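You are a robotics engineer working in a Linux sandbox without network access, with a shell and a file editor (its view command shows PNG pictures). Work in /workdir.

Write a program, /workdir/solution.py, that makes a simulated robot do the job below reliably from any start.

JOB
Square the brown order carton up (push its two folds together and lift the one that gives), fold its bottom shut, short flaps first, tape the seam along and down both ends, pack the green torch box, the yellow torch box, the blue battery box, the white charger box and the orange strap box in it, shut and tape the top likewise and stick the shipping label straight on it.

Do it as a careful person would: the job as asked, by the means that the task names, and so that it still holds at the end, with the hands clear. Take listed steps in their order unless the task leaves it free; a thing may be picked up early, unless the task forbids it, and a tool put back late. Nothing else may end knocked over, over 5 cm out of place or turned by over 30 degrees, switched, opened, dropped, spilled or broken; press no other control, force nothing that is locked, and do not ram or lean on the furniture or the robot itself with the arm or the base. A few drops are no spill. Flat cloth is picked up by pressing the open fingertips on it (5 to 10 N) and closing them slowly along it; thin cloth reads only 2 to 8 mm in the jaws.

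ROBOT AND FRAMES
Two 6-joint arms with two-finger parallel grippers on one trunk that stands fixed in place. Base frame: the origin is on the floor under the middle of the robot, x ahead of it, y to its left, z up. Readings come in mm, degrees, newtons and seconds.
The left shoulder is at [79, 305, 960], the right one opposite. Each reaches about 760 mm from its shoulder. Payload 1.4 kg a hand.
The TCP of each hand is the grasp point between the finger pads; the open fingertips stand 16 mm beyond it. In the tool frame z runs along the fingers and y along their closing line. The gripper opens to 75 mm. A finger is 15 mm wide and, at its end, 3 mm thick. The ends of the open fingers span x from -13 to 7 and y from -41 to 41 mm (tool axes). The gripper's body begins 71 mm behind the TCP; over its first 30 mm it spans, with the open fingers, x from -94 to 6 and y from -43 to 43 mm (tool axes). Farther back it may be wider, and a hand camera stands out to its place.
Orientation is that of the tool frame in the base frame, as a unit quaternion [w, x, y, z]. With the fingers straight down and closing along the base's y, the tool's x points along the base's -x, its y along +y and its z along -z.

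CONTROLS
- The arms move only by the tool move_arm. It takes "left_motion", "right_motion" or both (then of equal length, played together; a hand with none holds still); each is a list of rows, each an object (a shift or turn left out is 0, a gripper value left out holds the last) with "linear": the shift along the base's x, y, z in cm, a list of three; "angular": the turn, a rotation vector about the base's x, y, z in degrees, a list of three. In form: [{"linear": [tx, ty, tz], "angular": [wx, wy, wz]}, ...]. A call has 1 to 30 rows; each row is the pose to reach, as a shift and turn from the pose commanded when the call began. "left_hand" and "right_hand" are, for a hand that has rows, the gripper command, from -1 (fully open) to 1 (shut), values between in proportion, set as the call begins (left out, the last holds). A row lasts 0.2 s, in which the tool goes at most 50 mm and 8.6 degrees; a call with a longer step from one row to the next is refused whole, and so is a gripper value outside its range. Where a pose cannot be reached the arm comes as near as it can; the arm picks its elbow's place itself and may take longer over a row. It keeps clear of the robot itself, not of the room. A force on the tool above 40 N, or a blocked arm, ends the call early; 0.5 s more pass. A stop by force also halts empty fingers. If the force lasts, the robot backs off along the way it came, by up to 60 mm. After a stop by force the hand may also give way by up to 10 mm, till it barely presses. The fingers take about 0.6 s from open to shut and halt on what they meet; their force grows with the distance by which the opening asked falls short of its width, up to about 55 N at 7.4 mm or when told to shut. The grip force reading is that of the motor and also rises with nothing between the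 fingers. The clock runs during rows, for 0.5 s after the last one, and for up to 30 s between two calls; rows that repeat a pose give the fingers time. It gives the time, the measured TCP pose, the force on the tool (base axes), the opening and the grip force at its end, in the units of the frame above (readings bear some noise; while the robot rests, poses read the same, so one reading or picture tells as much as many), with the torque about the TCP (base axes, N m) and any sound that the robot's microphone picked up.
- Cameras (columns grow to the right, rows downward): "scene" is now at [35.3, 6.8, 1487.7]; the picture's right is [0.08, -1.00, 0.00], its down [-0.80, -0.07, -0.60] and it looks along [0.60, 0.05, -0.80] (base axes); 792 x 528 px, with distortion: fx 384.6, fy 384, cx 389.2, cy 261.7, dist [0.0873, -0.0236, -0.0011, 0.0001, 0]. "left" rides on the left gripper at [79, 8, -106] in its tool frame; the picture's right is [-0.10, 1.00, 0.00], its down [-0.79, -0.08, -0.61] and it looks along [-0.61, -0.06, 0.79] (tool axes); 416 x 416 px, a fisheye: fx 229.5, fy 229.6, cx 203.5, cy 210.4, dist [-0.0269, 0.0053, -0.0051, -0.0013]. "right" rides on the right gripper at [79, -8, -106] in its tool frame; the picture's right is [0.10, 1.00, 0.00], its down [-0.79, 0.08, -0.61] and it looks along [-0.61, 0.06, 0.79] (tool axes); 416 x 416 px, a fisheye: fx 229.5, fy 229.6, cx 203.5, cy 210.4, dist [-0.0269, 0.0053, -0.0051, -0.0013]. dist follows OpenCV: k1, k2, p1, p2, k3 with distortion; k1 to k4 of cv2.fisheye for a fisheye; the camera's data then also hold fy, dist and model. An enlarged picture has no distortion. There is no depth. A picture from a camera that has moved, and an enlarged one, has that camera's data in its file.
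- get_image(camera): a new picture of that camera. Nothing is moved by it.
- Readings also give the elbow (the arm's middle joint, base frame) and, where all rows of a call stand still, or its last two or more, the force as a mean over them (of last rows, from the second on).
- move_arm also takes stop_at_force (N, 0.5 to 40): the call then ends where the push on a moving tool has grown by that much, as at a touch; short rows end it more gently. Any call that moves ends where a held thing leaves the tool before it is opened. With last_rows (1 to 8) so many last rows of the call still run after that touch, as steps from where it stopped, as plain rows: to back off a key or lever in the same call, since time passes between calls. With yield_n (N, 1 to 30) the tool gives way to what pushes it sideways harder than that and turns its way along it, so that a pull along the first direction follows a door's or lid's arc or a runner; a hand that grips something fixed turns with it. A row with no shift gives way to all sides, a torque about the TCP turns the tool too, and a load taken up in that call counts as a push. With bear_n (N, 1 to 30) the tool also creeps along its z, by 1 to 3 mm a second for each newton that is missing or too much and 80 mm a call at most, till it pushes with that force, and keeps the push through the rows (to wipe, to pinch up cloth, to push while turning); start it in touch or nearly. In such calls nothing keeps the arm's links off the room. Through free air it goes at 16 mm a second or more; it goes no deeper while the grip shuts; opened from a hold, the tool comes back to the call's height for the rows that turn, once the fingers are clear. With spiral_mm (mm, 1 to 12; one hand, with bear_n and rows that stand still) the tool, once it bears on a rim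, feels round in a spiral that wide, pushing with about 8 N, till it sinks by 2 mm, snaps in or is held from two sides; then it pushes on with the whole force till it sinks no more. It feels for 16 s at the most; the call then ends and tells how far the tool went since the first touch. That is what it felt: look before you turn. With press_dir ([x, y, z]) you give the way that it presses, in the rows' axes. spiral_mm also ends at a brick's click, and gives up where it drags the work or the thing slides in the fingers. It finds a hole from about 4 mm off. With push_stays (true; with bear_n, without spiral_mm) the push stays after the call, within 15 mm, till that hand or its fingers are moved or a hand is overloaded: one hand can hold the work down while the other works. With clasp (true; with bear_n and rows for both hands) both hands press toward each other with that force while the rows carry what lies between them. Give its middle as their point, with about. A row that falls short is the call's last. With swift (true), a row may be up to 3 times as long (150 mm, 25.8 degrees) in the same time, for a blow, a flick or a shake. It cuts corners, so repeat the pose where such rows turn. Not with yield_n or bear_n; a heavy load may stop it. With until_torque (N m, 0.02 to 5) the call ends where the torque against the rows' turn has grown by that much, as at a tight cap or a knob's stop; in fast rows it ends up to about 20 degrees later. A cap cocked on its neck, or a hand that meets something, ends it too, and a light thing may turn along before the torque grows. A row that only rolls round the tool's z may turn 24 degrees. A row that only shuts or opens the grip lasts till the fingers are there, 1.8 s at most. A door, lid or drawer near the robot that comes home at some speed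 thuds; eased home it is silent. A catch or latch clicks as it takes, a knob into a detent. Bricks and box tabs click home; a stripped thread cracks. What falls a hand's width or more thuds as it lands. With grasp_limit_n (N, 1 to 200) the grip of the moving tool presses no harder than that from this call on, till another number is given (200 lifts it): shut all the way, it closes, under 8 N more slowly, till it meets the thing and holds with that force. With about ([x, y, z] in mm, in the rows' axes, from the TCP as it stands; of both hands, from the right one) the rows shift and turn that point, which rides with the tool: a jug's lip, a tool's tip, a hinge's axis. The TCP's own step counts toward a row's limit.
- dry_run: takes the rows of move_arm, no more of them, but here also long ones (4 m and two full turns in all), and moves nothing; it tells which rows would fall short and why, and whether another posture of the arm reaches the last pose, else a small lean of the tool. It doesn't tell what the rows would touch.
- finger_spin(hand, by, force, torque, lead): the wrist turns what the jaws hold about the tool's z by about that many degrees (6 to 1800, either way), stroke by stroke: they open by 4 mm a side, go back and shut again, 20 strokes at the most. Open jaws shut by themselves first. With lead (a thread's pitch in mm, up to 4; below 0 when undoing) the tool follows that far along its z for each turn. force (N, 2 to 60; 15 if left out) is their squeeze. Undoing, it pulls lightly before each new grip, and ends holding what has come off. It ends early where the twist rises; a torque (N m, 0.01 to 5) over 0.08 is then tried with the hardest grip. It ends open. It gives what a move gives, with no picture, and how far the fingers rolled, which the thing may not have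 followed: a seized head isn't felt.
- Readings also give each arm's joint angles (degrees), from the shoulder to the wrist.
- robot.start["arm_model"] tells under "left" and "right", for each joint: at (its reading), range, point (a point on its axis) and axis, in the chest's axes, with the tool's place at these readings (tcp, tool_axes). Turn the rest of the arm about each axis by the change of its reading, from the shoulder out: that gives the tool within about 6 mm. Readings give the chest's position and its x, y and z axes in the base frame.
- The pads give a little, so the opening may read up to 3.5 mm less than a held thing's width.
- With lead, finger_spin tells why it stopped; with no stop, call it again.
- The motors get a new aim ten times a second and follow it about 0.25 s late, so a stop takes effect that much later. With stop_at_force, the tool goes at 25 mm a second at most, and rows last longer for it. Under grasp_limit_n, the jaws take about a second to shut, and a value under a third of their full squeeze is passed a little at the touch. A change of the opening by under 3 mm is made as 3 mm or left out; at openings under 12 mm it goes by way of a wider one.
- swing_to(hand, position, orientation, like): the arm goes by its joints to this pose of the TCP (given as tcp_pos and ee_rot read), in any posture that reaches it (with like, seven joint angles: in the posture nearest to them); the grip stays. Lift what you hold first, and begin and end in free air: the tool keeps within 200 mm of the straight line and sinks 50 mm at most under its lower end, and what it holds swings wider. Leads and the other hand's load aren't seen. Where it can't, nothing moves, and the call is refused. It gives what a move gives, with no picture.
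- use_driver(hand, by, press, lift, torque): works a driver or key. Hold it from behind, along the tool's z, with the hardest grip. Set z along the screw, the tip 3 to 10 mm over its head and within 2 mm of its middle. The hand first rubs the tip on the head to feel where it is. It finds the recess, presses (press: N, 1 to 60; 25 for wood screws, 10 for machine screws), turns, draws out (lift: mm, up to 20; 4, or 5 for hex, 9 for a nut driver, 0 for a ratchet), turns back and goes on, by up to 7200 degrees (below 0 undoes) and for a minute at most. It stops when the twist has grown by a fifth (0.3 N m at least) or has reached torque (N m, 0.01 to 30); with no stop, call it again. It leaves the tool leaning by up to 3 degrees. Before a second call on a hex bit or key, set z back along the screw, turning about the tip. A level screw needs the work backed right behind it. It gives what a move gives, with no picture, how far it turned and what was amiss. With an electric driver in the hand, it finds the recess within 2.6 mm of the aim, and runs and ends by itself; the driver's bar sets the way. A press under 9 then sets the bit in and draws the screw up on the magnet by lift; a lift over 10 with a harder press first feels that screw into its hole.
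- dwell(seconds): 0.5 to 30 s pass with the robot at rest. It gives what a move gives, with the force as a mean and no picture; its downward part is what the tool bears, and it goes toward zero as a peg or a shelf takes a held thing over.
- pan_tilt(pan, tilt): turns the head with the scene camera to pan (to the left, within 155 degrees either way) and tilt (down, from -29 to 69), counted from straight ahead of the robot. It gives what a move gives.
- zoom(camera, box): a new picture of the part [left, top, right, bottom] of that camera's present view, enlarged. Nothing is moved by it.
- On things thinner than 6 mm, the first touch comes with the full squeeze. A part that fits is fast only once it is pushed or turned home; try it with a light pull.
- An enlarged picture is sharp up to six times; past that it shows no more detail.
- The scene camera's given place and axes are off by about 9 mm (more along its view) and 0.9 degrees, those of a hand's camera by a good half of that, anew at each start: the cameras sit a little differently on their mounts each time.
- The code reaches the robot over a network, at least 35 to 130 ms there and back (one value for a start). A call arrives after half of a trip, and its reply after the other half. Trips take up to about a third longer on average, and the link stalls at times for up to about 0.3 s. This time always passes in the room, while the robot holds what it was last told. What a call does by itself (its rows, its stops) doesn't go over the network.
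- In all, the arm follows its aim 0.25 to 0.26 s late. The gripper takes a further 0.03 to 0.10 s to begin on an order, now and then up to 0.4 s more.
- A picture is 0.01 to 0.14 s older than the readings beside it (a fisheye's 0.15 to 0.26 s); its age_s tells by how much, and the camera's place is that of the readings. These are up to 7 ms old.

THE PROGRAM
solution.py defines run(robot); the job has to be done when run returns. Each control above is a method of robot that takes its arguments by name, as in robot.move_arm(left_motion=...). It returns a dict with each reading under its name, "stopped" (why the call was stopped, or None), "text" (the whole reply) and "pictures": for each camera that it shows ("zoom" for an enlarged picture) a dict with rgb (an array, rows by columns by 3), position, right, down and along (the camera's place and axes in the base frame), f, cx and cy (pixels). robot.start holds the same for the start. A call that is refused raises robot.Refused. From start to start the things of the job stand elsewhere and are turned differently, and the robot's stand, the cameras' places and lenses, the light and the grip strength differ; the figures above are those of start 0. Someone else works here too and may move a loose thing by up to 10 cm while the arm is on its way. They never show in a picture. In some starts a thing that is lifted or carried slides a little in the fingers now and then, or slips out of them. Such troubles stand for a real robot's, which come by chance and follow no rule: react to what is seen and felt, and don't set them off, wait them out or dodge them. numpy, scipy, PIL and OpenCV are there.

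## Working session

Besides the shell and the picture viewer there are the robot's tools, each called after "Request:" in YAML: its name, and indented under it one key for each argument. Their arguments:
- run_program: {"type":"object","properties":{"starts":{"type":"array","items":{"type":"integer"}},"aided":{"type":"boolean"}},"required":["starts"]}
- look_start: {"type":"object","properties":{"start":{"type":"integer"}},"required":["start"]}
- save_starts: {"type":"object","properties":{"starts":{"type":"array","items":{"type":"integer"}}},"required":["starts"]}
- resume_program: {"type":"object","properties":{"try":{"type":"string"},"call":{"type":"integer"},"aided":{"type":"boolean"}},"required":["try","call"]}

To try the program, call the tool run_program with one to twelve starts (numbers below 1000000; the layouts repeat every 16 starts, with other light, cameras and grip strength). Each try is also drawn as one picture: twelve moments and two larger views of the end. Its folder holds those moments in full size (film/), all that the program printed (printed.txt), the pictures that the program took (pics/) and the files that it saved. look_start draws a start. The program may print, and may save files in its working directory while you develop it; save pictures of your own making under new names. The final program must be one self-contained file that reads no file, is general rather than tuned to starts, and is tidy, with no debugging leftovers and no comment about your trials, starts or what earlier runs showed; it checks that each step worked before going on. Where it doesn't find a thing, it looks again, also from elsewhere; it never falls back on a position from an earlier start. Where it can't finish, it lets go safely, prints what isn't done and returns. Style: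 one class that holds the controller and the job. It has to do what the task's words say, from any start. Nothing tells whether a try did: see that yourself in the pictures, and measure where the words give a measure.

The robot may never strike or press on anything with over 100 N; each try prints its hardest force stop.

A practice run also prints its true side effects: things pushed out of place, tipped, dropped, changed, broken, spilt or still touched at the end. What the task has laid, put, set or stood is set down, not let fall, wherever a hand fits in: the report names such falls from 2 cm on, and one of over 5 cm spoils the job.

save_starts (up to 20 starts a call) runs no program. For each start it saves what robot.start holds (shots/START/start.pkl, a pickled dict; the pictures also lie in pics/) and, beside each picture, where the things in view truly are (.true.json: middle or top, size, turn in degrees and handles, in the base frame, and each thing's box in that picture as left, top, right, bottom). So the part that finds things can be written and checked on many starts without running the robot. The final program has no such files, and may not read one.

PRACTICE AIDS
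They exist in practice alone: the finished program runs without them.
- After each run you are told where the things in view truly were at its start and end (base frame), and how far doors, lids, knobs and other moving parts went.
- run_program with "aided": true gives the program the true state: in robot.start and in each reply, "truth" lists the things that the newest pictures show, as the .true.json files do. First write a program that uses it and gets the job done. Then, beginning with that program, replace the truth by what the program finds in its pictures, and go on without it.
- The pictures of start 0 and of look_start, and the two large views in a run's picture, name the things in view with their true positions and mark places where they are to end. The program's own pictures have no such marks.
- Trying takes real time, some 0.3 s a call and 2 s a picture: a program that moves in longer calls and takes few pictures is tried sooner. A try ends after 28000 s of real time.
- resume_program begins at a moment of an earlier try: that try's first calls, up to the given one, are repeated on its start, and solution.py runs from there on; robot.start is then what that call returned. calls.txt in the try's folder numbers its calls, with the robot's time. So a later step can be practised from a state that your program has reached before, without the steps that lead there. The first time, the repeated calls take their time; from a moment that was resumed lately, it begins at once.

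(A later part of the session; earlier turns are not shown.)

```bash
cd /workdir && ls && ls runs | tail -5 && grep -vE "zoom|get_image" runs/084_start9/log.txt | tail -80
```

```text
dev
pics
runs
shots
solution.py
src
start0
tmp
080_start9
081_start9
082_start9
083_start9
084_start9
#323 STEP 10 bring it within reach t=595
#324 travel:729<reach_for:997 l p [365.5 232.7 818.6] lag [-0.9 -0.5 -0.4] F [0.5 0.8 1. ] w 74.9 q [  0   8 144  -3  67   4]
#325 travel:729<reach_for:997 r p [ 391.7 -164.7  817.2] lag [-1.1  0.9  1.1] F [ 0.6 -0.5 -0.7] w 74.9 q [ 12  16 134  -3  70   8]
#326 see_carton [375.5  34.9   3.7] 90.0 ('err', array([ 3. , -0.1,  0. ]), 0.4, 89.6)
#327 carry_carton:1113<slide_carton:1128 l p [365.7 203.4 806.8] lag [  0.3 -35.9  15.4] F [-2.6 14.   3.8] w 73.9 q [  5  11 145 -10  67   8]
#327 carry_carton:1113<slide_carton:1128 r p [ 388.1 -130.5  809. ] lag [-4.  37.1 16.2] F [ -1.3 -14.3   2.9] w 73.9 q [ 17  19 135  -8  69  12]
#328 carry_carton:1114<slide_carton:1128 l p [442.6 171.  807.4] lag [  0.9 -46.1  15.5] F [-5.3 13.6  4.8] w 73.9 q [  9  25 124  -2  70  10]
#328 carry_carton:1114<slide_carton:1128 r p [ 451.6 -163.1  808.4] lag [-2.2 38.5 11.4] F [ -2.4 -10.6   3.2] w 74.2 q [  9  28 119   1  66   7]
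#329 carry_carton:1115<slide_carton:1128 l p [444.9 198.1 810.7] lag [0.4 0.3 2.5] F [-0.6 -0.2 -1.2] w 74.9 q [  5  24 124  -1  69   7]
#329 carry_carton:1115<slide_carton:1128 r p [ 458.8 -198.1  811.1] lag [ 0.3 -0.2  2.2] F [ 4.6  0.  -1.5] w 74.9 q [  5  27 119   4  66   3]
#330 see_carton [446.9   2.6   1.3] 90.0 ('err', array([ 4.4, -0.4,  0. ]), 0.2, 89.6)
#330 STEP 11 fold the top shut t=612
#331 travel:729<reach_for:997 l p [355.  176.7 898.3] lag [-0.4 -1.1  1.5] F [-0.2 -0.2 -2.7] w 48.0 q [ -4   0 152 -20  23 -39]
#332 travel:729<reach_for:997 r p [ 393.3 -179.9  895.1] lag [0.3 1.3 1.6] F [0.4 0.2 0.6] w 0.0 q [ -2  22 112  49  25 -93]
#333 see_carton [446.7   2.5   1.5] 90.0 ('err', array([ 4.2, -0.5,  0. ]), 0.3, 89.6)
#334 fold_flaps:1193<main:1649 l p [381.7 117.8 888.8] lag [-28.  -15.2 -17.6] F [-3.3 11.3  7.4] w 48.0 q [  7  12 143 -26  24 -40]
#334 fold_flaps:1193<main:1649 r p [ 396.7 -110.2  883.2] lag [-12.3  16.4  -0.1] F [ 0.7 -5.8  2.8] w 0.0 q [ 15  17 115  28  43 -64]
#335 peek fold_flaps:1193<main:1649 (([549.0, -25.0, 790.0], -93.0, 90), 'ktf 2.2 kw 90.4 ftf -0.1 ltf 2 lw 89.6 rbf 89.7 rtf 48.1 rw 89.6') 12 g [ 60.5 -24.5 775. ] y0 t0 y [-62.5  -4.5 775. ] y0 t0 b [ -2.5 -50.5 758. ] y-1 t0 w [  4.5  40.5 764. ] y0 t0 o [ -2.5 -53.5 781. ] y0 t0
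#336 fold_flaps:1194<main:1649 l p [366.4 107.4 819.1] lag [-13.3  -8.7   3.7] F [ 0.7  2.2 -0.3] w 48.0 q [ 11  24 144 -34  30 -35]
#336 fold_flaps:1194<main:1649 r p [480.9 -87.3 842.7] lag [ -5.6  -7.9 -14.6] F [-1.4  0.   2.1] w 0.0 q [ 16  38  93  30  45 -65]
#337 peek fold_flaps:1194<main:1649 (([549.0, -31.0, 790.0], -91.0, 90), 'ktf 5.1 fbf 90 ftf -0.1 lbf 89.7 ltf 1.4 lw 89.6 rbf 89.7 rtf 94.5 rw 89.6') 12 g [ 62. -22. 775.] y0 t0 y [-62.  -8. 775.] y0 t0 w [  3.  41. 764.] y-1 t0 o [  0. -54. 781.] y0 t0
#338 fold_flaps:1197<main:1649 l p [398.2  93.1 839.4] lag [  7.6   3.4 -16.6] F [-4.9  2.6  4.3] w 48.2 q [  7  40 116   0  25  40]
#339 peek fold_flaps:1197<main:1649 (([579.0, -66.0, 790.0], -101.0, 90), 'ktf 7 kw 90.4 fbf 90 ftf -0.1 ltf 1.4 lw 89.6 rbf 89.7 rtf 93.6 rw 89.6') 12 g [ 56.5 -32.5 775. ] y0 t0 y [-62.5   4.5 775. ] y0 t0 w [  9.5  39.5 764. ] y0 t0 o [-10.5 -53.5 781. ] y1 t0
#356 FAILED RuntimeError('the carton is not to be seen') locate:827<see_carton:860<wrapped:1645<fold_flaps:1198<go:1636<work:1555
#356 END step 11 t=640 cpu=8
```

```bash
cd /workdir && wc -l src/*.py && cat src/a_base.py
```

```text
  548 src/a_base.py
  185 src/b_motion.py
  236 src/c_sight.py
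  170 src/d_carton.py
   80 src/d_flaps.py
  134 src/e_tape.py
  184 src/f_pack.py
   22 src/z_end.py
 1559 total
"""Sets up, packs, tapes and labels an order carton with two arms.

Lengths are in mm, angles in degrees and forces in N. Poses are 4 x 4 matrices in the base frame.
A solid is a (pose, half sizes) pair; beads are rows of (x, y, z, radius).
"""
import itertools

import cv2
import numpy as np
from scipy.optimize import least_squares, minimize
from scipy.spatial.transform import Rotation

X, Y, Z = np.eye(3)
TABLE = 740.0
BOARD_TOP = TABLE + 8.0

# The arms
HANDS = ('left', 'right')
SIDE = {'left': 1.0, 'right': -1.0}
OTHER = {'left': 'right', 'right': 'left'}
LEFT_SHOULDER = np.array([60.0, 300.0, 960.0])
JOINT_LOW = np.array([-148.0, -88.0, 2.0, -88.0, 2.0, -118.0])
JOINT_HIGH = np.array([173.0, 118.0, 175.0, 88.0, 178.0, 118.0])
JOINT_STIFFNESS = np.array([80.0, 80.0, 80.0, 10.0, 10.0, 10.0])  # N m per radian
PARKED = np.array([-75.0, 0.0, 88.0, 80.0, 90.0, -20.0])
ALOFT = np.array([-25.0, -10.0, 55.0, 60.0, 90.0, 0.0])
WRIST_TO_TCP = np.array([44.0, 0.0, 166.3])
FULL_OPENING = 75.0

# The carton, between its creases
LENGTH, WIDTH, DEPTH, FLAP, CARD = 250.0, 180.0, 96.5, 90.0, 3.5
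OPEN, HALF_SHUT, SHUT = (0.0,) * 4, (55.0, 55.0, 85.0, 85.0), (90.0,) * 4  # angles of the near, far, left and right flap

GOODS = {'green': (172.0, 56.0, 56.0), 'yellow': (172.0, 56.0, 56.0), 'blue': (72.0, 40.0, 22.0),
         'white': (70.0, 40.0, 34.0), 'orange': (66.0, 36.0, 24.0)}
TORCHES, SMALL_GOODS = ('green', 'yellow'), ('blue', 'white', 'orange')
BOX_SQUEEZE = 14.0  # a full squeeze would crush a box
LABEL_SIZE = (114.0, 76.0)
LABEL_HEIGHT = BOARD_TOP + 75.0

# The tape gun, in a frame at its middle with x toward the roller and z up as it lies
GUN_HEIGHT = BOARD_TOP + 29.0
GUN_WEIGHT = 4.5
GUN_CENTROID = np.array([12.0, 0.0, 0.0])
ROLLER = np.array([141.5, -50.5, 0.0])
ROLLER_RADIUS = 12.0
HIGH_SLANT, LOW_SLANT = 14.0, 7.0  # grips for the carton standing on its flaps, and on its bottom

OUTLINE_GAIN = 8.0  # a drawn outline is a little fat: as if the flat carton were this much nearer

# Ranges of hue, saturation and brightness relative to the table top
COLOURS = {
    'brown': ((-9, 20), (0.29, 1.8), (-3, 3)),
    'red': ((-40, -8), (0.6, 9), (-3, 3)),
    'green': ((85, 150), (0.3, 9), (-3, 3)),
    'yellow': ((16, 45), (0.55, 9), (-3, 3)),
    'orange': ((-6, 16), (0.65, 9), (-3, 3)),
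    'blue': ((165, 215), (0.24, 0.6), (-0.7, 3)),
    'white': ((-999, 999), (-1, 0.27), (0.15, 3)),
    'dark': ((-999, 999), (-1, 0.4), (-9, -0.55)),
    'slate': ((140, 220), (0.06, 0.24), (-0.95, -0.05)),
}


# ---------------------------------------------------------------- geometry

def vec(*values):
    return np.array(values, float)


def unit(v):
    return np.asarray(v, float) / np.linalg.norm(v)


def rot(axis, degrees):
    """Rotation about an axis; an array of angles gives a stack of matrices."""
    skew = np.cross(np.eye(3), unit(axis))
    angle = np.radians(np.asarray(degrees, float))[..., None, None]
    return np.eye(3) + np.sin(angle) * skew + (1 - np.cos(angle)) * (skew @ skew)


def to_rotvec(R):
    return np.degrees(Rotation.from_matrix(R).as_rotvec())


def from_rotvec(v):
    return Rotation.from_rotvec(np.radians(v)).as_matrix()


def frame(z, x):
    """Rotation with the given z axis whose x axis is nearest to x."""
    z = unit(z)
    x = unit(x - z * np.dot(x, z))
    return np.column_stack([x, np.cross(z, x), z])


def pose(p=(0, 0, 0), R=np.eye(3)):
    p = np.asarray(p, float)
    T = np.zeros(np.broadcast_shapes(p.shape[:-1], R.shape[:-2]) + (4, 4))
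    T[..., :3, :3], T[..., :3, 3], T[..., 3, 3] = R, p, 1
    return T


def level(x, y, yaw, z=TABLE):
    return pose((x, y, z), rot(Z, yaw))


def heading(T):
    return np.degrees(np.arctan2(T[1, 0], T[0, 0]))


def wrap(angle, period=360):
    return (angle + period / 2) % period - period / 2


def inverse(T):
    return pose(-T[:3, :3].T @ T[:3, 3], T[:3, :3].T)


def apply(T, points):
    return np.asarray(points, float) @ T[:3, :3].T + T[:3, 3]


def shifted(T, shift):
    return pose(T[..., :3, 3] + shift, T[..., :3, :3])


def blend(A, B, share):
    turn = from_rotvec(share * to_rotvec(B[:3, :3] @ A[:3, :3].T))
    return pose(A[:3, 3] + share * (B[:3, 3] - A[:3, 3]), turn @ A[:3, :3])


def rows_between(A, B, step, turn):
    """How many rows of the given length it takes from one pose to another."""
    return max(np.linalg.norm(A[:3, 3] - B[:3, 3]) / step, np.linalg.norm(to_rotvec(B[:3, :3] @ A[:3, :3].T)) / turn)


def solid(T, centre, size):
    return T @ pose(centre), np.asarray(size, float) / 2


def corners(solids):
    signs = np.array(list(itertools.product((-1, 1), repeat=3)))
    return [apply(T, signs * half) for T, half in solids]


def strung(*capsules):
    """Beads along capsules, each given as (one end, other end, radius)."""
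    rows = []
    for a, b, radius in capsules:
        count = int(np.ceil(np.linalg.norm(np.subtract(b, a)) / max(radius, 12))) + 1
        rows.append(np.linspace((*a, radius), (*b, radius), count))
    return np.vstack(rows)


def placed(T, beads):
    centres = beads[:, :3] @ np.swapaxes(T[..., :3, :3], -1, -2) + T[..., None, :3, 3]
    return np.concatenate([centres, np.broadcast_to(beads[:, 3:], centres.shape[:-1] + (1,))], -1)


def gap_to_solids(beads, solids, floor=TABLE):
    """Least distance from each set of beads to the table and the solids."""
    gaps = beads[..., 2] - floor
    for T, half in solids:
        beyond = np.abs((beads[..., :3] - T[:3, 3]) @ T[:3, :3]) - half
        outside = np.maximum(beyond, 0)
        gaps = np.minimum(gaps, np.sqrt(np.einsum('...i,...i', outside, outside)) + np.minimum(beyond.max(-1), 0))
    return (gaps - beads[..., 3]).min(-1)


def gap_to_beads(beads, others):
    a, b = beads[..., :3], others[:, :3]
    squares = (a * a).sum(-1)[..., None] + (b * b).sum(-1) - 2 * a @ b.T
    return ((np.sqrt(np.maximum(squares, 0)) - others[:, 3]).min(-1) - beads[..., 3]).min(-1)


# ---------------------------------------------------------------- the arms

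DOWN = frame(-Z, -X)
LINK_BEADS = (strung(((0, 0, 0), (0, 0, 264), 38)),
              strung(((0, 0, 0), (-60, 0, 0), 42), ((-60, 0, 0), (-60, 0, 245), 38), ((-60, -15, 245), (-60, 15, 245), 36)),
              strung(((0, 0, 0), (0, 0, 74), 30), ((-65, 0, 74), (0, 0, 74), 30)))
UPPER_BEADS = len(LINK_BEADS[0]) + 4  # upper arm and elbow: these stay clear of the bench
TRUNK = solid(pose(), (-110, 0, 900), (280, 400, 1400))


def links(hand, q):
    """Frames of the upper arm, forearm, wrist link and tool for joint angles (or a stack of them)."""
    sign = -SIDE[hand]
    q = np.moveaxis(np.asarray(q, float), -1, 0)
    upper = pose((60, -300 * sign, 960), rot(Z, sign * q[0])) @ pose((20, 0, 0), rot(Y, q[1]))
    fore = upper @ pose((0, 0, 264), rot(Y, q[2]))
    wrist = fore @ pose((-60, 0, 245), rot(Y, q[3]))
    tool = wrist @ pose((0, 0, 74), rot(X, sign * (q[4] - 90)) @ rot(Z, sign * q[5])) @ pose(WRIST_TO_TCP)
    return upper, fore, wrist, tool


def forward(hand, q):
    return links(hand, q)[3]


def solve(hand, T):
    """Joint angles for a tool pose (or a stack), and their margin from the limits: negative where out of reach."""
    sign = -SIDE[hand]
    T = np.asarray(T)
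    R = T[..., :3, :3]
    wrist = T[..., :3, 3] - R @ WRIST_TO_TCP - (60, -300 * sign, 960)
    yaw = np.arctan2(wrist[..., 1], wrist[..., 0])
    M = rot(Z, -np.degrees(yaw)) @ R
    lean = -np.arcsin(np.clip(M[..., 1, 2], -1, 1))
    pitch = (np.arctan2(M[..., 0, 2], M[..., 2, 2]) + 1.2) % (2 * np.pi) - 1.2
    roll = np.arctan2(M[..., 1, 0], M[..., 1, 1])
    radius = np.hypot(wrist[..., 0], wrist[..., 1])
    out, up = radius - 20 - 74 * np.sin(pitch), wrist[..., 2] - 74 * np.cos(pitch)
    upper, fore, span = 264.0, np.hypot(60, 245), np.hypot(out, up)
    bend = np.arccos(np.clip((span ** 2 - upper ** 2 - fore ** 2) / (2 * upper * fore), -1, 1))
    shoulder = np.arctan2(out, up) - np.arctan2(fore * np.sin(bend), upper + fore * np.cos(bend))
    elbow = bend + np.arctan2(60, 245)
    q = np.degrees(np.stack([sign * yaw, shoulder, elbow, pitch - shoulder - elbow, np.pi / 2 + sign * lean, sign * roll], -1))
    margin = np.minimum(q - JOINT_LOW, JOINT_HIGH - q).min(-1)
    return q, np.minimum(np.minimum(margin, 0.7 * (upper + fore - span)), 0.5 * (radius - 30))


def jacobian(hand, q, point):
    """Joint torques (N m) per newton pushed at a point."""
    upper, fore, wrist, tool = links(hand, q)
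    sign, hub = -SIDE[hand], apply(wrist, (0, 0, 74))
    axes = [sign * Z, upper[:3, 1], upper[:3, 1], upper[:3, 1], sign * wrist[:3, 0], sign * tool[:3, 2]]
    pivots = [vec(60, -300 * sign, 960), upper[:3, 3], fore[:3, 3], wrist[:3, 3], hub, hub]
    return np.cross(axes, point - np.array(pivots)) / 1000


def loaded(hand, T, *pushes):
    """The pose to command so that the soft arm rests at T while it exerts each (force, point)."""
    q, margin = solve(hand, T)
    if margin < -5:
        return T
    torques = sum(jacobian(hand, q, point) @ force for force, point in pushes)
    return forward(hand, q + np.degrees(torques / JOINT_STIFFNESS))


def within_reach(hand, T, axis):
    """The pose, turned about an axis through the TCP by as little as brings it within reach."""
    poses = pose(T[:3, 3], rot(axis, np.arange(0, 40, 2)) @ T[:3, :3])
    return poses[np.minimum(solve(hand, poses)[1], 6).argmax()]


def hand_beads(hand, opening):
    camera = (85, 8 * SIDE[hand], -118)
    parts = [((-44, 0, -170), (-44, 0, -95), 31), ((-20, -20, -80), (-20, 20, -80), 27), ((-68, -20, -80), (-68, 20, -80), 27),
             ((-90, 0, -112), (-90, 0, -112), 22), (camera, camera, 24), ((15, 0, -118), (55, 0, -118), 14)]
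    for side in (1, -1):
        for back, z, out, radius in ((-72, -55, 10, 15), (-38, -33, 6, 12), (-20, -12, 3, 8), (0, 9, 1, 6)):
            y = side * (opening / 2 + out)
            parts.append(((back, y, z), (7 - radius, y, z), radius))
    return strung(*parts)


def at_tip(tip, R, x=-3.0, y=0.0):
    """Tool pose that has the given point of its fingertips at tip."""
    return pose(tip - R @ vec(x, y, 16), R)


# ---------------------------------------------------------------- the things

def carton_solids(body, shear, upper, lower):
    """Walls and flaps. body is at the middle of the walls, with z along the tube and y along its length."""
    across, along = WIDTH / 2 * np.sin(np.radians(shear)), WIDTH / 2 * np.cos(np.radians(shear))
    walls = ((level(-across, along, 180, 0), LENGTH, DEPTH), (level(across, -along, 0, 0), LENGTH, DEPTH),
             (level(0, LENGTH / 2, shear, 0), WIDTH, DEPTH - 8), (level(0, -LENGTH / 2, shear + 180, 0), WIDTH, DEPTH - 8))
    solids = []
    for (wall, span, depth), up, down in zip(walls, upper, lower):
        wall = body @ wall @ pose((CARD / 2, 0, 0))
        solids.append(solid(wall, (0, 0, 0), (CARD, span + CARD, depth)))
        for end, angle in ((1, up), (-1, down)):
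            hinge = wall @ pose((0, 0, end * depth / 2), rot(Y, -end * angle))
            solids.append(solid(hinge, (0, 0, end * FLAP / 2), (CARD, span - 3, FLAP)))
    return solids


def on_flap(angle, reach, off=5.0):
    """How far inward and upward of its crease a point lies that is just off a flap's outer face."""
    sin, cos = np.sin(np.radians(angle)), np.cos(np.radians(angle))
    return reach * sin - off * cos, reach * cos + off * sin


def into_flap(angle, inward):
    return inward * np.cos(np.radians(angle)) - Z * np.sin(np.radians(angle))


def over_end(hand, tip, pitch, slew, roll=0.0, across=0.0):
    """A hand that points in over its end of the carton; tip lies `across` from its jaws' middle, toward the far side."""
    side = SIDE[hand]
    return at_tip(tip, rot(Z, side * slew) @ rot(X, side * pitch) @ rot(Y, roll) @ frame(-side * Y, -Z), 5, side * across)


def gun_on_seam(y, z, lean, slew, tilt):
    """The gun with its roller at (y, z), leaning ahead along the seam."""
    R = rot(Z, slew) @ rot(Y, tilt) @ rot(X, -lean) @ frame(-X, -Z)
    return pose(vec(0, y, z) - R @ ROLLER, R)


def handle_grip(slant=None):
    """The tool's pose in the gun's frame: the plain grip, or the reversed one for taping with the fingers at a slant."""
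    return pose((-52, -17, -6), rot(Y, -15) @ DOWN if slant is None else rot(Y, slant) @ frame(-Z, X))


def gun_solids(G):
    return [solid(G, (35, 8.5, 0), (108, 62, 58)), solid(G, (35, 8.5, 0), (62, 108, 58)),
            solid(G, (-87, -17, 0), (134, 26, 30)), solid(G, (115, -38, 0), (80, 50, 56))]


def gun_red_parts(G):
    angles = np.radians(np.arange(0, 360, 20))
    hub = np.column_stack([35 + 36 * np.cos(angles), 8.5 + 36 * np.sin(angles), np.full(len(angles), 27.0)])
    return [apply(G, hub)] + corners([solid(G, (-87, -17, 0), (130, 20, 26))])


GUN_BEADS = strung(((-140, -17, 0), (-20, -17, 0), 17), ((35, 8.5, 0), (35, 8.5, 0), 56), ((70, -30, 0), (118, -40, 0), 30),
                   ((141.5, -50.5, -15), (141.5, -50.5, 15), 13))


def box_grip(size, offset=0.0, lean=0.0, tilt=0.0):
    """The tool's pose in the frame of a box that it holds by its sides, offset from the box's middle."""
    length, _, height = size
    top = pose((-offset, 0, height / 2), rot(X, tilt))
    return top @ at_tip(-Z * (28 if length > 100 else 11), rot(Y, lean) @ frame(-Z, X))


def box_beads(size):
    length, width, height = size
    radius = 0.6 * height
    x, y = length / 2 - 0.7 * radius, max(0, width / 2 - 0.8 * radius)
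    return strung(((-x, -y, 0), (x, -y, 0), radius), ((-x, y, 0), (x, y, 0), radius))


def box_layers(T, size, eye):
    """A printed box as seen from eye: the coloured part of its top, its dark bands, the coloured parts of its sides."""
    length, width, height = size
    eye = apply(inverse(T), eye)
    x, y, _ = np.sign(eye) * size / 2
    bands, sides = [solid(T, (0, -0.375 * width, height / 2), (length, width / 4, 0))], []
    if abs(eye[0]) > length / 2:
        sides.append(solid(T, (x, 0, 0), (0, width, height)))
    if abs(eye[1]) > width / 2:
        sides.append(solid(T, (0, y, height / 8), (length, 0, 0.75 * height)))
        bands.append(solid(T, (0, y, -0.375 * height), (length, 0, height / 4)))
    return [corners([solid(T, (0, width / 8, height / 2), (length, 0.75 * width, 0))]), corners(bands), corners(sides)]


def sign_solid(foot):
    """The instruction card, which leans back from its foot."""
    return solid(foot @ pose(R=rot(Y, 35)), (0, 0, 150), (2, 424, 300))


# ---------------------------------------------------------------- pictures

def project(view, points):
    d = np.asarray(points, float) - view['position']
    x, y, z = d @ view['right'], d @ view['down'], d @ view['along']
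    k = view.get('dist')
    if view.get('model') == 'fisheye':
        r = np.hypot(x, y) + 1e-9
        t = np.arctan2(r, z)
        scale = t * np.polyval([*k[::-1], 1], t * t) / r
        x, y = x * scale, y * scale
    else:
        x, y = x / np.maximum(z, 1), y / np.maximum(z, 1)
        if k is not None:
            r2 = np.minimum(x * x + y * y, 2.5)
            scale = 1 + r2 * (k[0] + r2 * (k[1] + r2 * k[4]))
            x, y = x * scale + 2 * k[2] * x * y + k[3] * (r2 + 2 * x * x), y * scale + k[2] * (r2 + 2 * y * y) + 2 * k[3] * x * y
    return np.stack([view['cx'] + view['f'] * x, view['cy'] + view.get('fy', view['f']) * y], -1)


def on_plane(view, pixels, height):
    """Where the rays through pixels meet a level plane."""
    axes = np.array([view['right'], view['down'], view['along']])
    focus = vec(view['f'], view.get('fy', view['f']))
    slopes = (np.asarray(pixels, float) - (view['cx'], view['cy'])) / focus
    for _ in range(12):
        rays = np.concatenate([slopes, np.ones(slopes.shape[:-1] + (1,))], -1) @ axes
        slopes = slopes + (pixels - project(view, view['position'] + 100 * rays)) / focus
    return view['position'] + rays * ((height - view['position'][2]) / rays[..., 2])[..., None]


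def remounted(view, error):
    """A view corrected by its camera's mounting error: a shift and a rotation vector in its own axes."""
    axes = np.column_stack([view['right'], view['down'], view['along']])
    right, down, along = (axes @ from_rotvec(error[3:])).T
    return dict(view, position=view['position'] + axes @ error[:3], right=right, down=down, along=along)


def halved(view):
    small = cv2.resize(view['rgb'], None, fx=0.5, fy=0.5, interpolation=cv2.INTER_AREA)
    return dict(view, rgb=small, f=view['f'] / 2, cx=view['cx'] / 2 - 0.25, cy=view['cy'] / 2 - 0.25)


def table_grid(step):
    xs, ys = np.meshgrid(np.arange(1000, 200, -step), np.arange(750, -650, -step), indexing='ij')
    return np.stack([xs, ys, np.full(xs.shape, TABLE + 6)], -1)


def sampled(view, image, points):
    """An image's values at points in the room, and which of the points are in view."""
    pixels = project(view, points).astype(np.float32)
    rays = points - view['position']
    seen = (rays @ view['along'] > 0.5 * np.linalg.norm(rays, axis=-1)) & (pixels > 12).all(-1)
    seen &= (pixels < np.array(image.shape[1::-1]) - 12).all(-1)
    return cv2.remap(image, pixels[..., 0], pixels[..., 1], cv2.INTER_CUBIC, borderMode=cv2.BORDER_REPLICATE), seen


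def mounting_error(views):
    """The head camera's mounting error that makes its views of the table agree with one another."""
    step, error = 1.5, np.zeros(6)
    grid, spread = table_grid(step), vec(6, 6, 9, 0.6, 0.6, 0.6)
    tracking = dict(winSize=(19, 19), maxLevel=2)

    def flattened(view):
        image, seen = sampled(view, cv2.cvtColor(view['rgb'], cv2.COLOR_RGB2GRAY).astype(np.float32), grid)
        image = np.log(cv2.GaussianBlur(image, (0, 0), 1.2).clip(0) + 10)
        image = np.clip(128 + 250 * (image - cv2.GaussianBlur(image, (0, 0), 10)), 0, 255).astype(np.uint8)
        return image, cv2.erode(seen.astype(np.uint8), np.ones((21, 21)))

    def residuals(error, matches):
        gaps = [on_plane(remounted(views[i], error), a, TABLE + 6) - on_plane(remounted(views[j], error), b, TABLE + 6)
                for i, j, a, b in matches]
        return np.concatenate([0.5 * error / spread] + [gap[:, :2].ravel() for gap in gaps])

    for _ in range(2):
        now = [remounted(view, error) for view in views]
        flats, matches = [flattened(view) for view in now], []
        for i, j in itertools.combinations(range(len(views)), 2):
            here = cv2.goodFeaturesToTrack(flats[i][0], 400, 0.02, 8, mask=flats[i][1] & flats[j][1])
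            if here is None:
                continue
            there, found, _ = cv2.calcOpticalFlowPyrLK(flats[i][0], flats[j][0], here, None, **tracking)
            back, found_back, _ = cv2.calcOpticalFlowPyrLK(flats[j][0], flats[i][0], there, None, **tracking)
            good = (found & found_back)[:, 0].astype(bool) & (np.linalg.norm(back - here, axis=-1)[:, 0] < 0.4)
            a, b = (grid[0, 0] - step * np.pad(cells[good, 0, ::-1], ((0, 0), (0, 1))) for cells in (here, there))
            matches.append((i, j, project(now[i], a), project(now[j], b)))
        for scale in (2, 0.5):
            error = least_squares(residuals, error, loss='cauchy', f_scale=scale, x_scale=spread, args=(matches,)).x
    return error


def chroma(view):
    """Per pixel: red against blue, green against both, and brightness, all logarithmic."""
    red, green, blue = np.moveaxis(np.log(view['rgb'].astype(np.float32) + 4), -1, 0)
    return cv2.GaussianBlur(np.dstack([red - blue, green - (red + blue) / 2, (red + green + blue) / 3]), (0, 0), 0.6)


def table_tint(view):
    """The commonest greyish chroma on the table plane."""
    values, seen = sampled(view, cv2.blur(chroma(view), (3, 3)), table_grid(8.0)[:-15])
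    values = values[seen & (np.abs(values[..., 0]) < 0.35) & (np.abs(values[..., 1]) < 0.12) & (values[..., 2] > 4.3)]
    trials = np.arange(-0.35, 0.35, 0.005)
    near = np.abs(values[:, :1] - trials) < 0.025
    return np.median(values[near[:, near.sum(0).argmax()], :2], 0)


def table_light(values, tint, unhidden):
    """The brightness that the bare table top has near each pixel."""
    bare = (np.linalg.norm(values[..., :2] - tint, axis=-1) < 0.055) & (values[..., 2] > 4.2)
    bare = cv2.erode(bare * unhidden, np.ones((3, 3)))
    usual = np.median(values[bare > 0, 2])
    total, weight = (cv2.GaussianBlur(image, (0, 0), 35) for image in ((values[..., 2] - usual) * bare, bare))
    return usual + total / (weight + 0.003)


def tones(values, tint, light):
    """Hue, saturation and brightness of each pixel, relative to the table top's tint and light."""
    warm, green = np.moveaxis(values[..., :2] - tint, -1, 0)
    return (np.degrees(np.arctan2(green, warm)) + 90) % 360 - 90, np.hypot(warm, green), values[..., 2] - light


def likeness(view, colour):
    """Per pixel: 1 where it has the colour, -1 where it has another, 0 where that can't be told."""
    _, saturation, light = view['tones']
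    score = np.ones_like(light)
    for values, (low, high), soft in zip(view['tones'], COLOURS[colour], (3, min(0.12, abs(COLOURS[colour][1][0]) / 2), 0.1)):
        score = np.minimum(score, np.minimum(values - low, high - values) / soft)
    score = score.clip(-1, 1)
    if colour == 'slate':
        score[(score < 0) & ((saturation > 0.1) | (light < -0.7) | (light > 0.25))] = 0
    elif colour not in ('brown', 'red'):
        score = cv2.morphologyEx(score, cv2.MORPH_CLOSE, np.ones((view['print'],) * 2))
    return score * view['unhidden']


def coloured(colour):
    return lambda view: [likeness(view, colour)]


def box_scores(view, colour):
    """Scores for the layers of box_layers."""
    score, dark, pale = likeness(view, colour), likeness(view, 'dark'), likeness(view, 'white').clip(0)
    shaded = -0.3 * dark - 0.4 * pale if colour == 'white' else 0.7 * score.clip(0)
    return [np.maximum(score, 0.5 * (dark.clip(0) + pale - 1.2)), 0.5 * (dark.clip(0) - score.clip(0)), shaded]


def outline(view, parts):
    """The picture's area that convex parts, each given by its points, cover together."""
    cover = np.zeros(view['rgb'].shape[:2], np.uint8)
    for points in parts:
        hull = cv2.convexHull(np.round(16 * project(view, points).clip(-2000, 3000)).astype(np.int32))
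        cv2.fillConvexPoly(cover, hull, 255, cv2.LINE_AA, 4)
    return cover


def agreement(view, scores, layers):
    """How well a model fits: 1 if its colour fills its first layer and nothing around it, 0 or less if it doesn't."""
    insides = [outline(view, parts) > 127 for parts in layers]
    whole = np.any(insides, 0).astype(np.uint8)
    ring = cv2.dilate(whole, np.ones((11, 11))) > cv2.dilate(whole, np.ones((5, 5)))
    values = scores[0][insides[0]]
    return 1.15 * values.sum() / (np.abs(values).sum() + 0.15 * len(values) + 1) - 2 * scores[0][ring].clip(0).sum() / (ring.sum() + 1)


def covered(view, scores, layers):
    return sum(outline(view, parts).ravel() @ score.ravel() for parts, score in zip(layers, scores)) / 255


def in_sight(view, layers):
    """The share of a model's first layer that nothing of the robot hides."""
    cover = outline(view, layers[0])
    return (cover * view['unhidden']).sum() / (cover.sum() + 1)


def fitted(view, scores, model, guess, steps, rounds=2):
    """The parameters near guess at which the layers of model(*parameters) cover the best-scoring pixels."""
    steps, move = np.asarray(steps, float), np.zeros(len(steps))
    for size in (1.0, -0.4)[:rounds]:
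        simplex = move + size * np.vstack([np.zeros(len(steps)), np.eye(len(steps))])
        move = minimize(lambda move: 0.5 * move @ move - covered(view, scores, model(*(guess + move * steps))), move,
                        method='Nelder-Mead', options=dict(initial_simplex=simplex, xatol=0.03, fatol=1e9, maxfev=500)).x
    return guess + move * steps


def patches(view, score, height, size):
    """Middles of the largest patches of a colour over the table, joined across gaps of a given size."""
    joined = cv2.morphologyEx((score > 0.3).astype(np.uint8), cv2.MORPH_CLOSE, np.ones((size, size)))
    _, _, stats, middles = cv2.connectedComponentsWithStats(joined)
    order = 1 + np.argsort(-stats[1:, cv2.CC_STAT_AREA])
    points = on_plane(view, middles[order[stats[order, cv2.CC_STAT_AREA] > 25]], height)
    return points[(points[:, 0] > 120) & (points[:, 0] < 1000) & (np.abs(points[:, 1]) < 800)][:10]
```

```bash
cd /workdir && cat src/b_motion.py src/d_flaps.py
```

```text
class CartonPacker:
    """The controller and the job. A step that goes wrong raises RuntimeError."""

    def __init__(self, robot):
        self.robot = robot
        self.reading = dict(robot.start)
        self.aim = {hand: self.tool(hand) for hand in HANDS}
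        self.opening = {hand: FULL_OPENING for hand in HANDS}
        self.load = {hand: None for hand in HANDS}  # beads of what each hand carries, in its tool frame
        self.sounds = []
        self.random = np.random.default_rng(0)
        self.head = None
        self.mount = np.zeros(6)
        self.tint = None
        self.solids = {'trunk': [TRUNK]}
        self.poses = {}
        self.gun_grip = None  # the right tool's pose in the gun's frame
        self.packed = []
        self.middle_lane = None  # between the torch boxes, in the carton's frame
        self.place = None  # the carton's x, y and yaw
        self.lying = True
        self.shear = 2.0  # angle between its walls
        self.upper = self.lower = OPEN  # its flaps that face up (or the robot), and the others

    # ------------------------------------------------------------ moving

    def call(self, control, **arguments):
        try:
            reply = getattr(self.robot, control)(**arguments)
        except self.robot.Refused as refusal:
            raise RuntimeError(f'{control} was refused: {refusal}') from None
        self.reading.update(reply)
        self.sounds += (reply.get('heard') or '').split(', ')
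        return reply

    def tool(self, hand):
        w, x, y, z = self.reading[hand + '_ee_rot']
        return pose(self.reading[hand + '_tcp_pos'], Rotation.from_quat([x, y, z, w]).as_matrix())

    def width(self, hand):
        return self.reading[hand + '_grip_width']

    def lag(self, hand, point=(0, 0, 16)):
        """How far a point of the tool stays behind its commanded place."""
        return apply(self.aim[hand], point) - apply(self.tool(hand), point)

    def play(self, rows, grip=None, **options):
        """Run rows of poses, given by hand, with the grippers set to the given openings."""
        count = len(next(iter(rows.values())))
        self.opening.update(grip or {})
        for first in range(0, count, 30):
            arguments = {hand + '_hand': float(1 - 2 * opening / FULL_OPENING) for hand, opening in (grip or {}).items()}
            for hand, poses in rows.items():
                A = self.aim[hand]
                arguments[hand + '_motion'] = [
                    {'linear': ((T[:3, 3] - A[:3, 3]) / 10).tolist(), 'angular': to_rotvec(T[:3, :3] @ A[:3, :3].T).tolist()}
                    for T in poses[first:first + 30]]
            reply = self.call('move_arm', **arguments, **options)
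            trouble = reply['stopped'] or next((key for key in reply if 'out of reach' in key), None)
            if trouble:
                before, self.aim = self.aim, {hand: self.tool(hand) for hand in HANDS}
                if 'left the tool' not in trouble or any(self.load[hand] is not None for hand in rows):
                    raise RuntimeError(trouble)
                # Nothing was meant to be held: the fingers only came free of something they touched.
                lags = sum(np.linalg.norm(np.array(poses[first:first + 30])[:, :3, 3] - self.aim[hand][:3, 3], axis=1)
                           for hand, poses in rows.items())
                rest = {hand: list(poses[first + lags.argmin():]) for hand, poses in rows.items()}
                return self.go(**{**before, **rest}, rest=0)
            self.aim = {**self.aim, **{hand: poses[first:first + 30][-1] for hand, poses in rows.items()}}

    def go(self, left=None, right=None, step=35.0, turn=7.0, rest=1, grip=None):
        """Move straight through one pose or a list of poses for each hand; step and turn limit a row."""
        ways = {hand: way if isinstance(way, list) else [way] for hand, way in zip(HANDS, (left, right)) if way is not None}
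        rows, at = {hand: [] for hand in ways}, self.aim
        for index in range(max(map(len, ways.values()))):
            to = {hand: way[min(index, len(way) - 1)] for hand, way in ways.items()}
            count = max(1, int(np.ceil(max(rows_between(at[hand], to[hand], step, turn) for hand in ways) - 1e-6)))
            for hand in ways:
                rows[hand] += [blend(at[hand], to[hand], (row + 1) / count) for row in range(count)]
            at = to
        self.play({hand: poses + poses[-1:] * rest for hand, poses in rows.items()}, grip)

    def go_both(self, pairs, **options):
        self.go(*([pair[hand] for pair in pairs] for hand in HANDS), **options)

    def grip(self, hand, opening, rest=4, **options):
        self.play({hand: [self.aim[hand]] * rest}, {hand: opening}, **options)

    def descend(self, hand, T, above, beyond=0.0):
        """Come down on a pose from `above` it, making up for the arm's sag. Returns how much higher the tool came to rest."""
        self.go(**{hand: shifted(T, above)}, step=20, rest=2)
        sag = self.lag(hand).clip(-15, 15)
        for shift in (above / 2, -beyond * unit(above)):
            self.go(**{hand: shifted(T, sag + shift)}, step=12, rest=2)
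            if (self.lag(hand) - sag)[2] < -9:
                break
        return (self.tool(hand) - T)[2, 3]

    def feel_down(self, poses):
        """Lower the hands bit by bit about the given poses until they touch. Returns how much higher each one did."""
        self.go(**{hand: shifted(T, 9 * Z) for hand, T in poses.items()}, step=12, rest=3)
        sag = {hand: self.lag(hand)[2] for hand in poses}
        for height in range(6, -13, -3):
            free = [hand for hand in poses if self.lag(hand)[2] > sag[hand] - 2.5]
            if free:
                self.go(**{hand: shifted(poses[hand], height * Z) for hand in free}, rest=2)
        return {hand: Z * (self.tool(hand) - T)[2, 3] for hand, T in poses.items()}

    def beads(self, hand, q=None, opening=None):
        """An arm with its hand and load as beads, at joint angles (or a stack of them)."""
        q = solve(hand, self.aim[hand])[0] if q is None else q
        parts = hand_beads(hand, max(self.opening[hand], self.width(hand)) if opening is None else opening)
        if self.load[hand] is not None:
            parts = np.vstack([parts, self.load[hand]])
        return np.concatenate([placed(T, beads) for T, beads in zip(links(hand, q), (*LINK_BEADS, parts))], -2)

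    def obstacles(self, *ignored):
        return [part for name, parts in self.solids.items() if name not in ignored for part in parts]

    def room(self, hand, poses, obstacles, opening=None):
        """Clearance from the obstacles at each pose, cut down where a joint is near its limit."""
        q, margin = solve(hand, poses)
        return np.minimum(gap_to_solids(self.beads(hand, q, opening)[..., UPPER_BEADS:, :], obstacles), 4 * margin - 8)

    def route(self, hand, goal, opening):
        """Joint angles along a smooth way to goal that keeps clear of all that is known and of the other arm."""
        start = solve(hand, self.aim[hand])[0]
        obstacles, other = self.obstacles(), self.beads(OTHER[hand])
        coarse, fine = (0.5 - 0.5 * np.cos(np.linspace(0, np.pi, count)) for count in (28, 161))

        def way(bends, t):
            t = t[:, None]
            q = start + (goal - start) * t + 3 * t * (1 - t) * ((1 - t) * bends[..., None, :6] + t * bends[..., None, 6:])
            return q.clip(np.minimum(JOINT_LOW + 4, np.minimum(start, goal)), np.maximum(JOINT_HIGH - 4, np.maximum(start, goal)))

        def gaps(q):
            beads = self.beads(hand, q, max(opening, self.width(hand)))
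            solved, margin = solve(hand, forward(hand, q))
            unsound = (np.abs(solved - q).max(-1) > 1) | (margin < 0)
            return np.minimum(gap_to_solids(beads[..., UPPER_BEADS:, :], obstacles), gap_to_beads(beads, other) - 20) - 60 * unsound

        ends = gaps(np.array([start, goal]))
        wanted = np.minimum(40, np.minimum(ends[0] + 120 * coarse, ends[1] + 120 * (1 - coarse)))

        def lacks(bends):
            return np.concatenate([(wanted - gaps(way(bends, coarse))).clip(0), 0.12 * bends], -1)

        def slopes(bends):
            values = lacks(bends + np.vstack([np.zeros(12), np.eye(12)]))
            return (values[1:] - values[0]).T

        best, best_lack = np.zeros(12), np.inf
        for attempt in range(6):
            trials = 12.0 * attempt * self.random.normal(size=(40 if attempt else 1, 12))
            bends = trials[(lacks(trials) ** 2).sum(1).argmin()]
            bends = least_squares(lambda change: lacks(bends + change), np.zeros(12), lambda change: slopes(bends + change),
                                  x_scale=15, max_nfev=14, ftol=0.01).x + bends
            lack = lacks(bends)[:-12].max()
            if lack < best_lack:
                best, best_lack = bends, lack
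            if best_lack < 8 + 3 * attempt:
                break
        if gaps(way(best, fine)).min() < min(ends.min() - 5, 5):
            raise RuntimeError(f'the {hand} arm has no free way')
        return way(best, fine)

    def travel(self, left=None, right=None, grip=None, step=38.0):
        """Take one arm after the other through free air to a pose, or to joint angles."""
        for hand, goal in zip(HANDS, (left, right)):
            if goal is None:
                continue
            if goal.ndim == 2:
                goal, margin = solve(hand, goal)
                if margin < 0:
                    raise RuntimeError(f'the {hand} arm does not reach that far')
            opening = (grip or {}).get(hand, self.opening[hand])
            poses = forward(hand, self.route(hand, goal, opening))
            done = np.cumsum([0] + [rows_between(A, B, step, step / 5.5) for A, B in zip(poses, poses[1:])])
            if done[-1] > 0.02 or opening != self.opening[hand]:
                rows = list(poses[np.searchsorted(done, np.linspace(0, done[-1], int(done[-1]) + 2)[1:-1])]) + [poses[-1]]
                self.go(**{hand: rows}, step=48, turn=8.4, grip={hand: opening} if grip and hand in grip else None)

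    def park(self, *hands):
        self.travel(**{hand: PARKED for hand in hands or HANDS})

    # ------------------------------------------------------------ the flaps

    def rim(self):
        """Frame at the middle of the creases of the upper flaps."""
        return self.body() @ pose(Z * DEPTH / 2)

    def work_place(self):
        y = max(0.0, self.lane()[0] + 140)
        return vec(425 if self.lower == OPEN else 450, y, min(2 + 0.08 * y, 6))

    def on_right_flap(self, rim, angle, force=0.0, x=-57.0, drag=0.0):
        inward, up = on_flap(angle, 52)
        tip = vec(x, inward - LENGTH / 2, up)
        T = rim @ over_end('right', tip, np.interp(angle, (0, 60), (25, 40)), 2)
        return loaded('right', T, (rim[:3, :3] @ (into_flap(angle, Y) * force + drag * X), apply(rim, tip)))

    def on_far_flap(self, rim, angle, force=0.0):
        inward, up = on_flap(angle, 72, 8)
        tip = vec(WIDTH / 2 - inward, np.interp(angle, (30, 80), (-75, -55)), up)
        T = rim @ over_end('right', tip, np.interp(angle, (0, 60), (25, 45)), np.interp(angle, (0, 60), (10, 0)))
        return loaded('right', T, (rim[:3, :3] @ into_flap(angle, -X) * force, apply(rim, tip)))

    def astride(self, rim, angle, force=0.0, roll=0.0, pinch=0.0):
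        """The left hand astride the near flap: one finger folds the left flap, and rolling folds the near one with the other."""
        inward, up = on_flap(angle, 47)
        tip = vec(np.interp(angle, (0, 75), (-59, -48)) + min(roll, 40) / 8, LENGTH / 2 - inward, up)
        T = rim @ over_end('left', tip, 15 + roll / 30, np.interp(angle, (-20, 40), (20, 6)) - roll / 25, roll, 26)
        push = rim[:3, :3] @ into_flap(roll / 2, X) * pinch
        return loaded('left', T, (rim[:3, :3] @ into_flap(angle, -Y) * force - push * (1, 1, 0), apply(rim, tip)),
                      (push, apply(T, (-5, -24, 10))))

    def on_near_flap(self, rim, angle, force=0.0, beyond=0.0, opening=40.0):
        """One left finger on the near flap; the other reaches across the seam and bears on the far flap."""
        inward, up = on_flap(angle, np.interp(angle, (20, 80), (74, 69)), 7)
        tip = vec(inward - WIDTH / 2, 60, up)
        T = rim @ over_end('left', tip, np.interp(angle, (0, 60), (35, 40)), 0, 0, -opening / 2 - 1)
        return loaded('left', T, (rim[:3, :3] @ into_flap(angle, X) * force, apply(rim, tip)),
                      (-Z * beyond, apply(rim, tip + (opening + 2) * X)))

    def tip_height(self, hand):
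        return apply(self.tool(hand), (5, 0, 16))[2] - self.rim()[2, 3]

    def fold_flaps(self):
        """Fold the short flaps, then the long ones. The left hand stays on them and holds them flat."""
        def start():
            rim = self.rim()
            return {'left': shifted(self.astride(rim, -20), 25 * rim[:3, 1] + 10 * Z),
                    'right': shifted(self.on_right_flap(rim, -20), -20 * rim[:3, 1])}

        self.reach_for(start, self.see_carton, grip={'left': 48, 'right': 0})
        first = self.rim()
        along = first[:3, 1]
        stages = ((-20, 0), (0, 0), (25, 2), (50, 4))
        self.go([self.astride(first, *stage) for stage in stages], [self.on_right_flap(first, *stage) for stage in stages], step=10)
        self.go([self.astride(first, *stage) for stage in ((75, 5), (94, 6))],
                [self.on_right_flap(first, *stage) for stage in ((75, 5, -45, 1), (95, 5.7, -30, 2), (97, 5.7, 25, 2))], step=10)
        self.set_carton(upper=HALF_SHUT)
        self.go(left=[self.astride(first, 96, 6, *stage) for stage in ((30, 1), (50, 3), (65, 4), (80, 4.5), (100, 4.5))], step=10, turn=5)
        self.see_carton()

        second = self.rim()
        off = self.on_right_flap(first, 80, 0, 25)
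        behind = self.on_far_flap(second, -20)
        self.go(right=[off, shifted(off, 60 * Z - 100 * along), shifted(behind, -85 * along), behind], step=25)
        self.go(right=[self.on_far_flap(second, *stage) for stage in ((0, 0), (25, 2.5), (45, 4.3), (70, 4.3), (90, 13))], step=12)
        self.go(left=[self.astride(first, 92, 0, 70), self.astride(first, 88, 0, 40), shifted(self.astride(first, 88, 0, 5), 15 * Z)],
                step=12, grip={'left': 57})
        self.see_carton()

        rim = self.rim()
        self.go(left=self.on_near_flap(rim, 8, opening=57), step=12)
        stages = ((15, 0), (30, 2), (50, 5.5), (70, 6), (85, 6.3), (90, 7, 1), (90, 8, 8))
        self.go(left=[self.on_near_flap(rim, *stage) for stage in stages], step=12, rest=2, grip={'left': 40})
        off = self.on_far_flap(second, 90)
        self.go(right=[off, shifted(off, 70 * Z - 60 * along)], step=20)
        if self.tip_height('left') > 20:
            raise RuntimeError('the flaps do not lie flat')
        self.set_carton(upper=SHUT, shear=90.0)
        self.see_carton()
```

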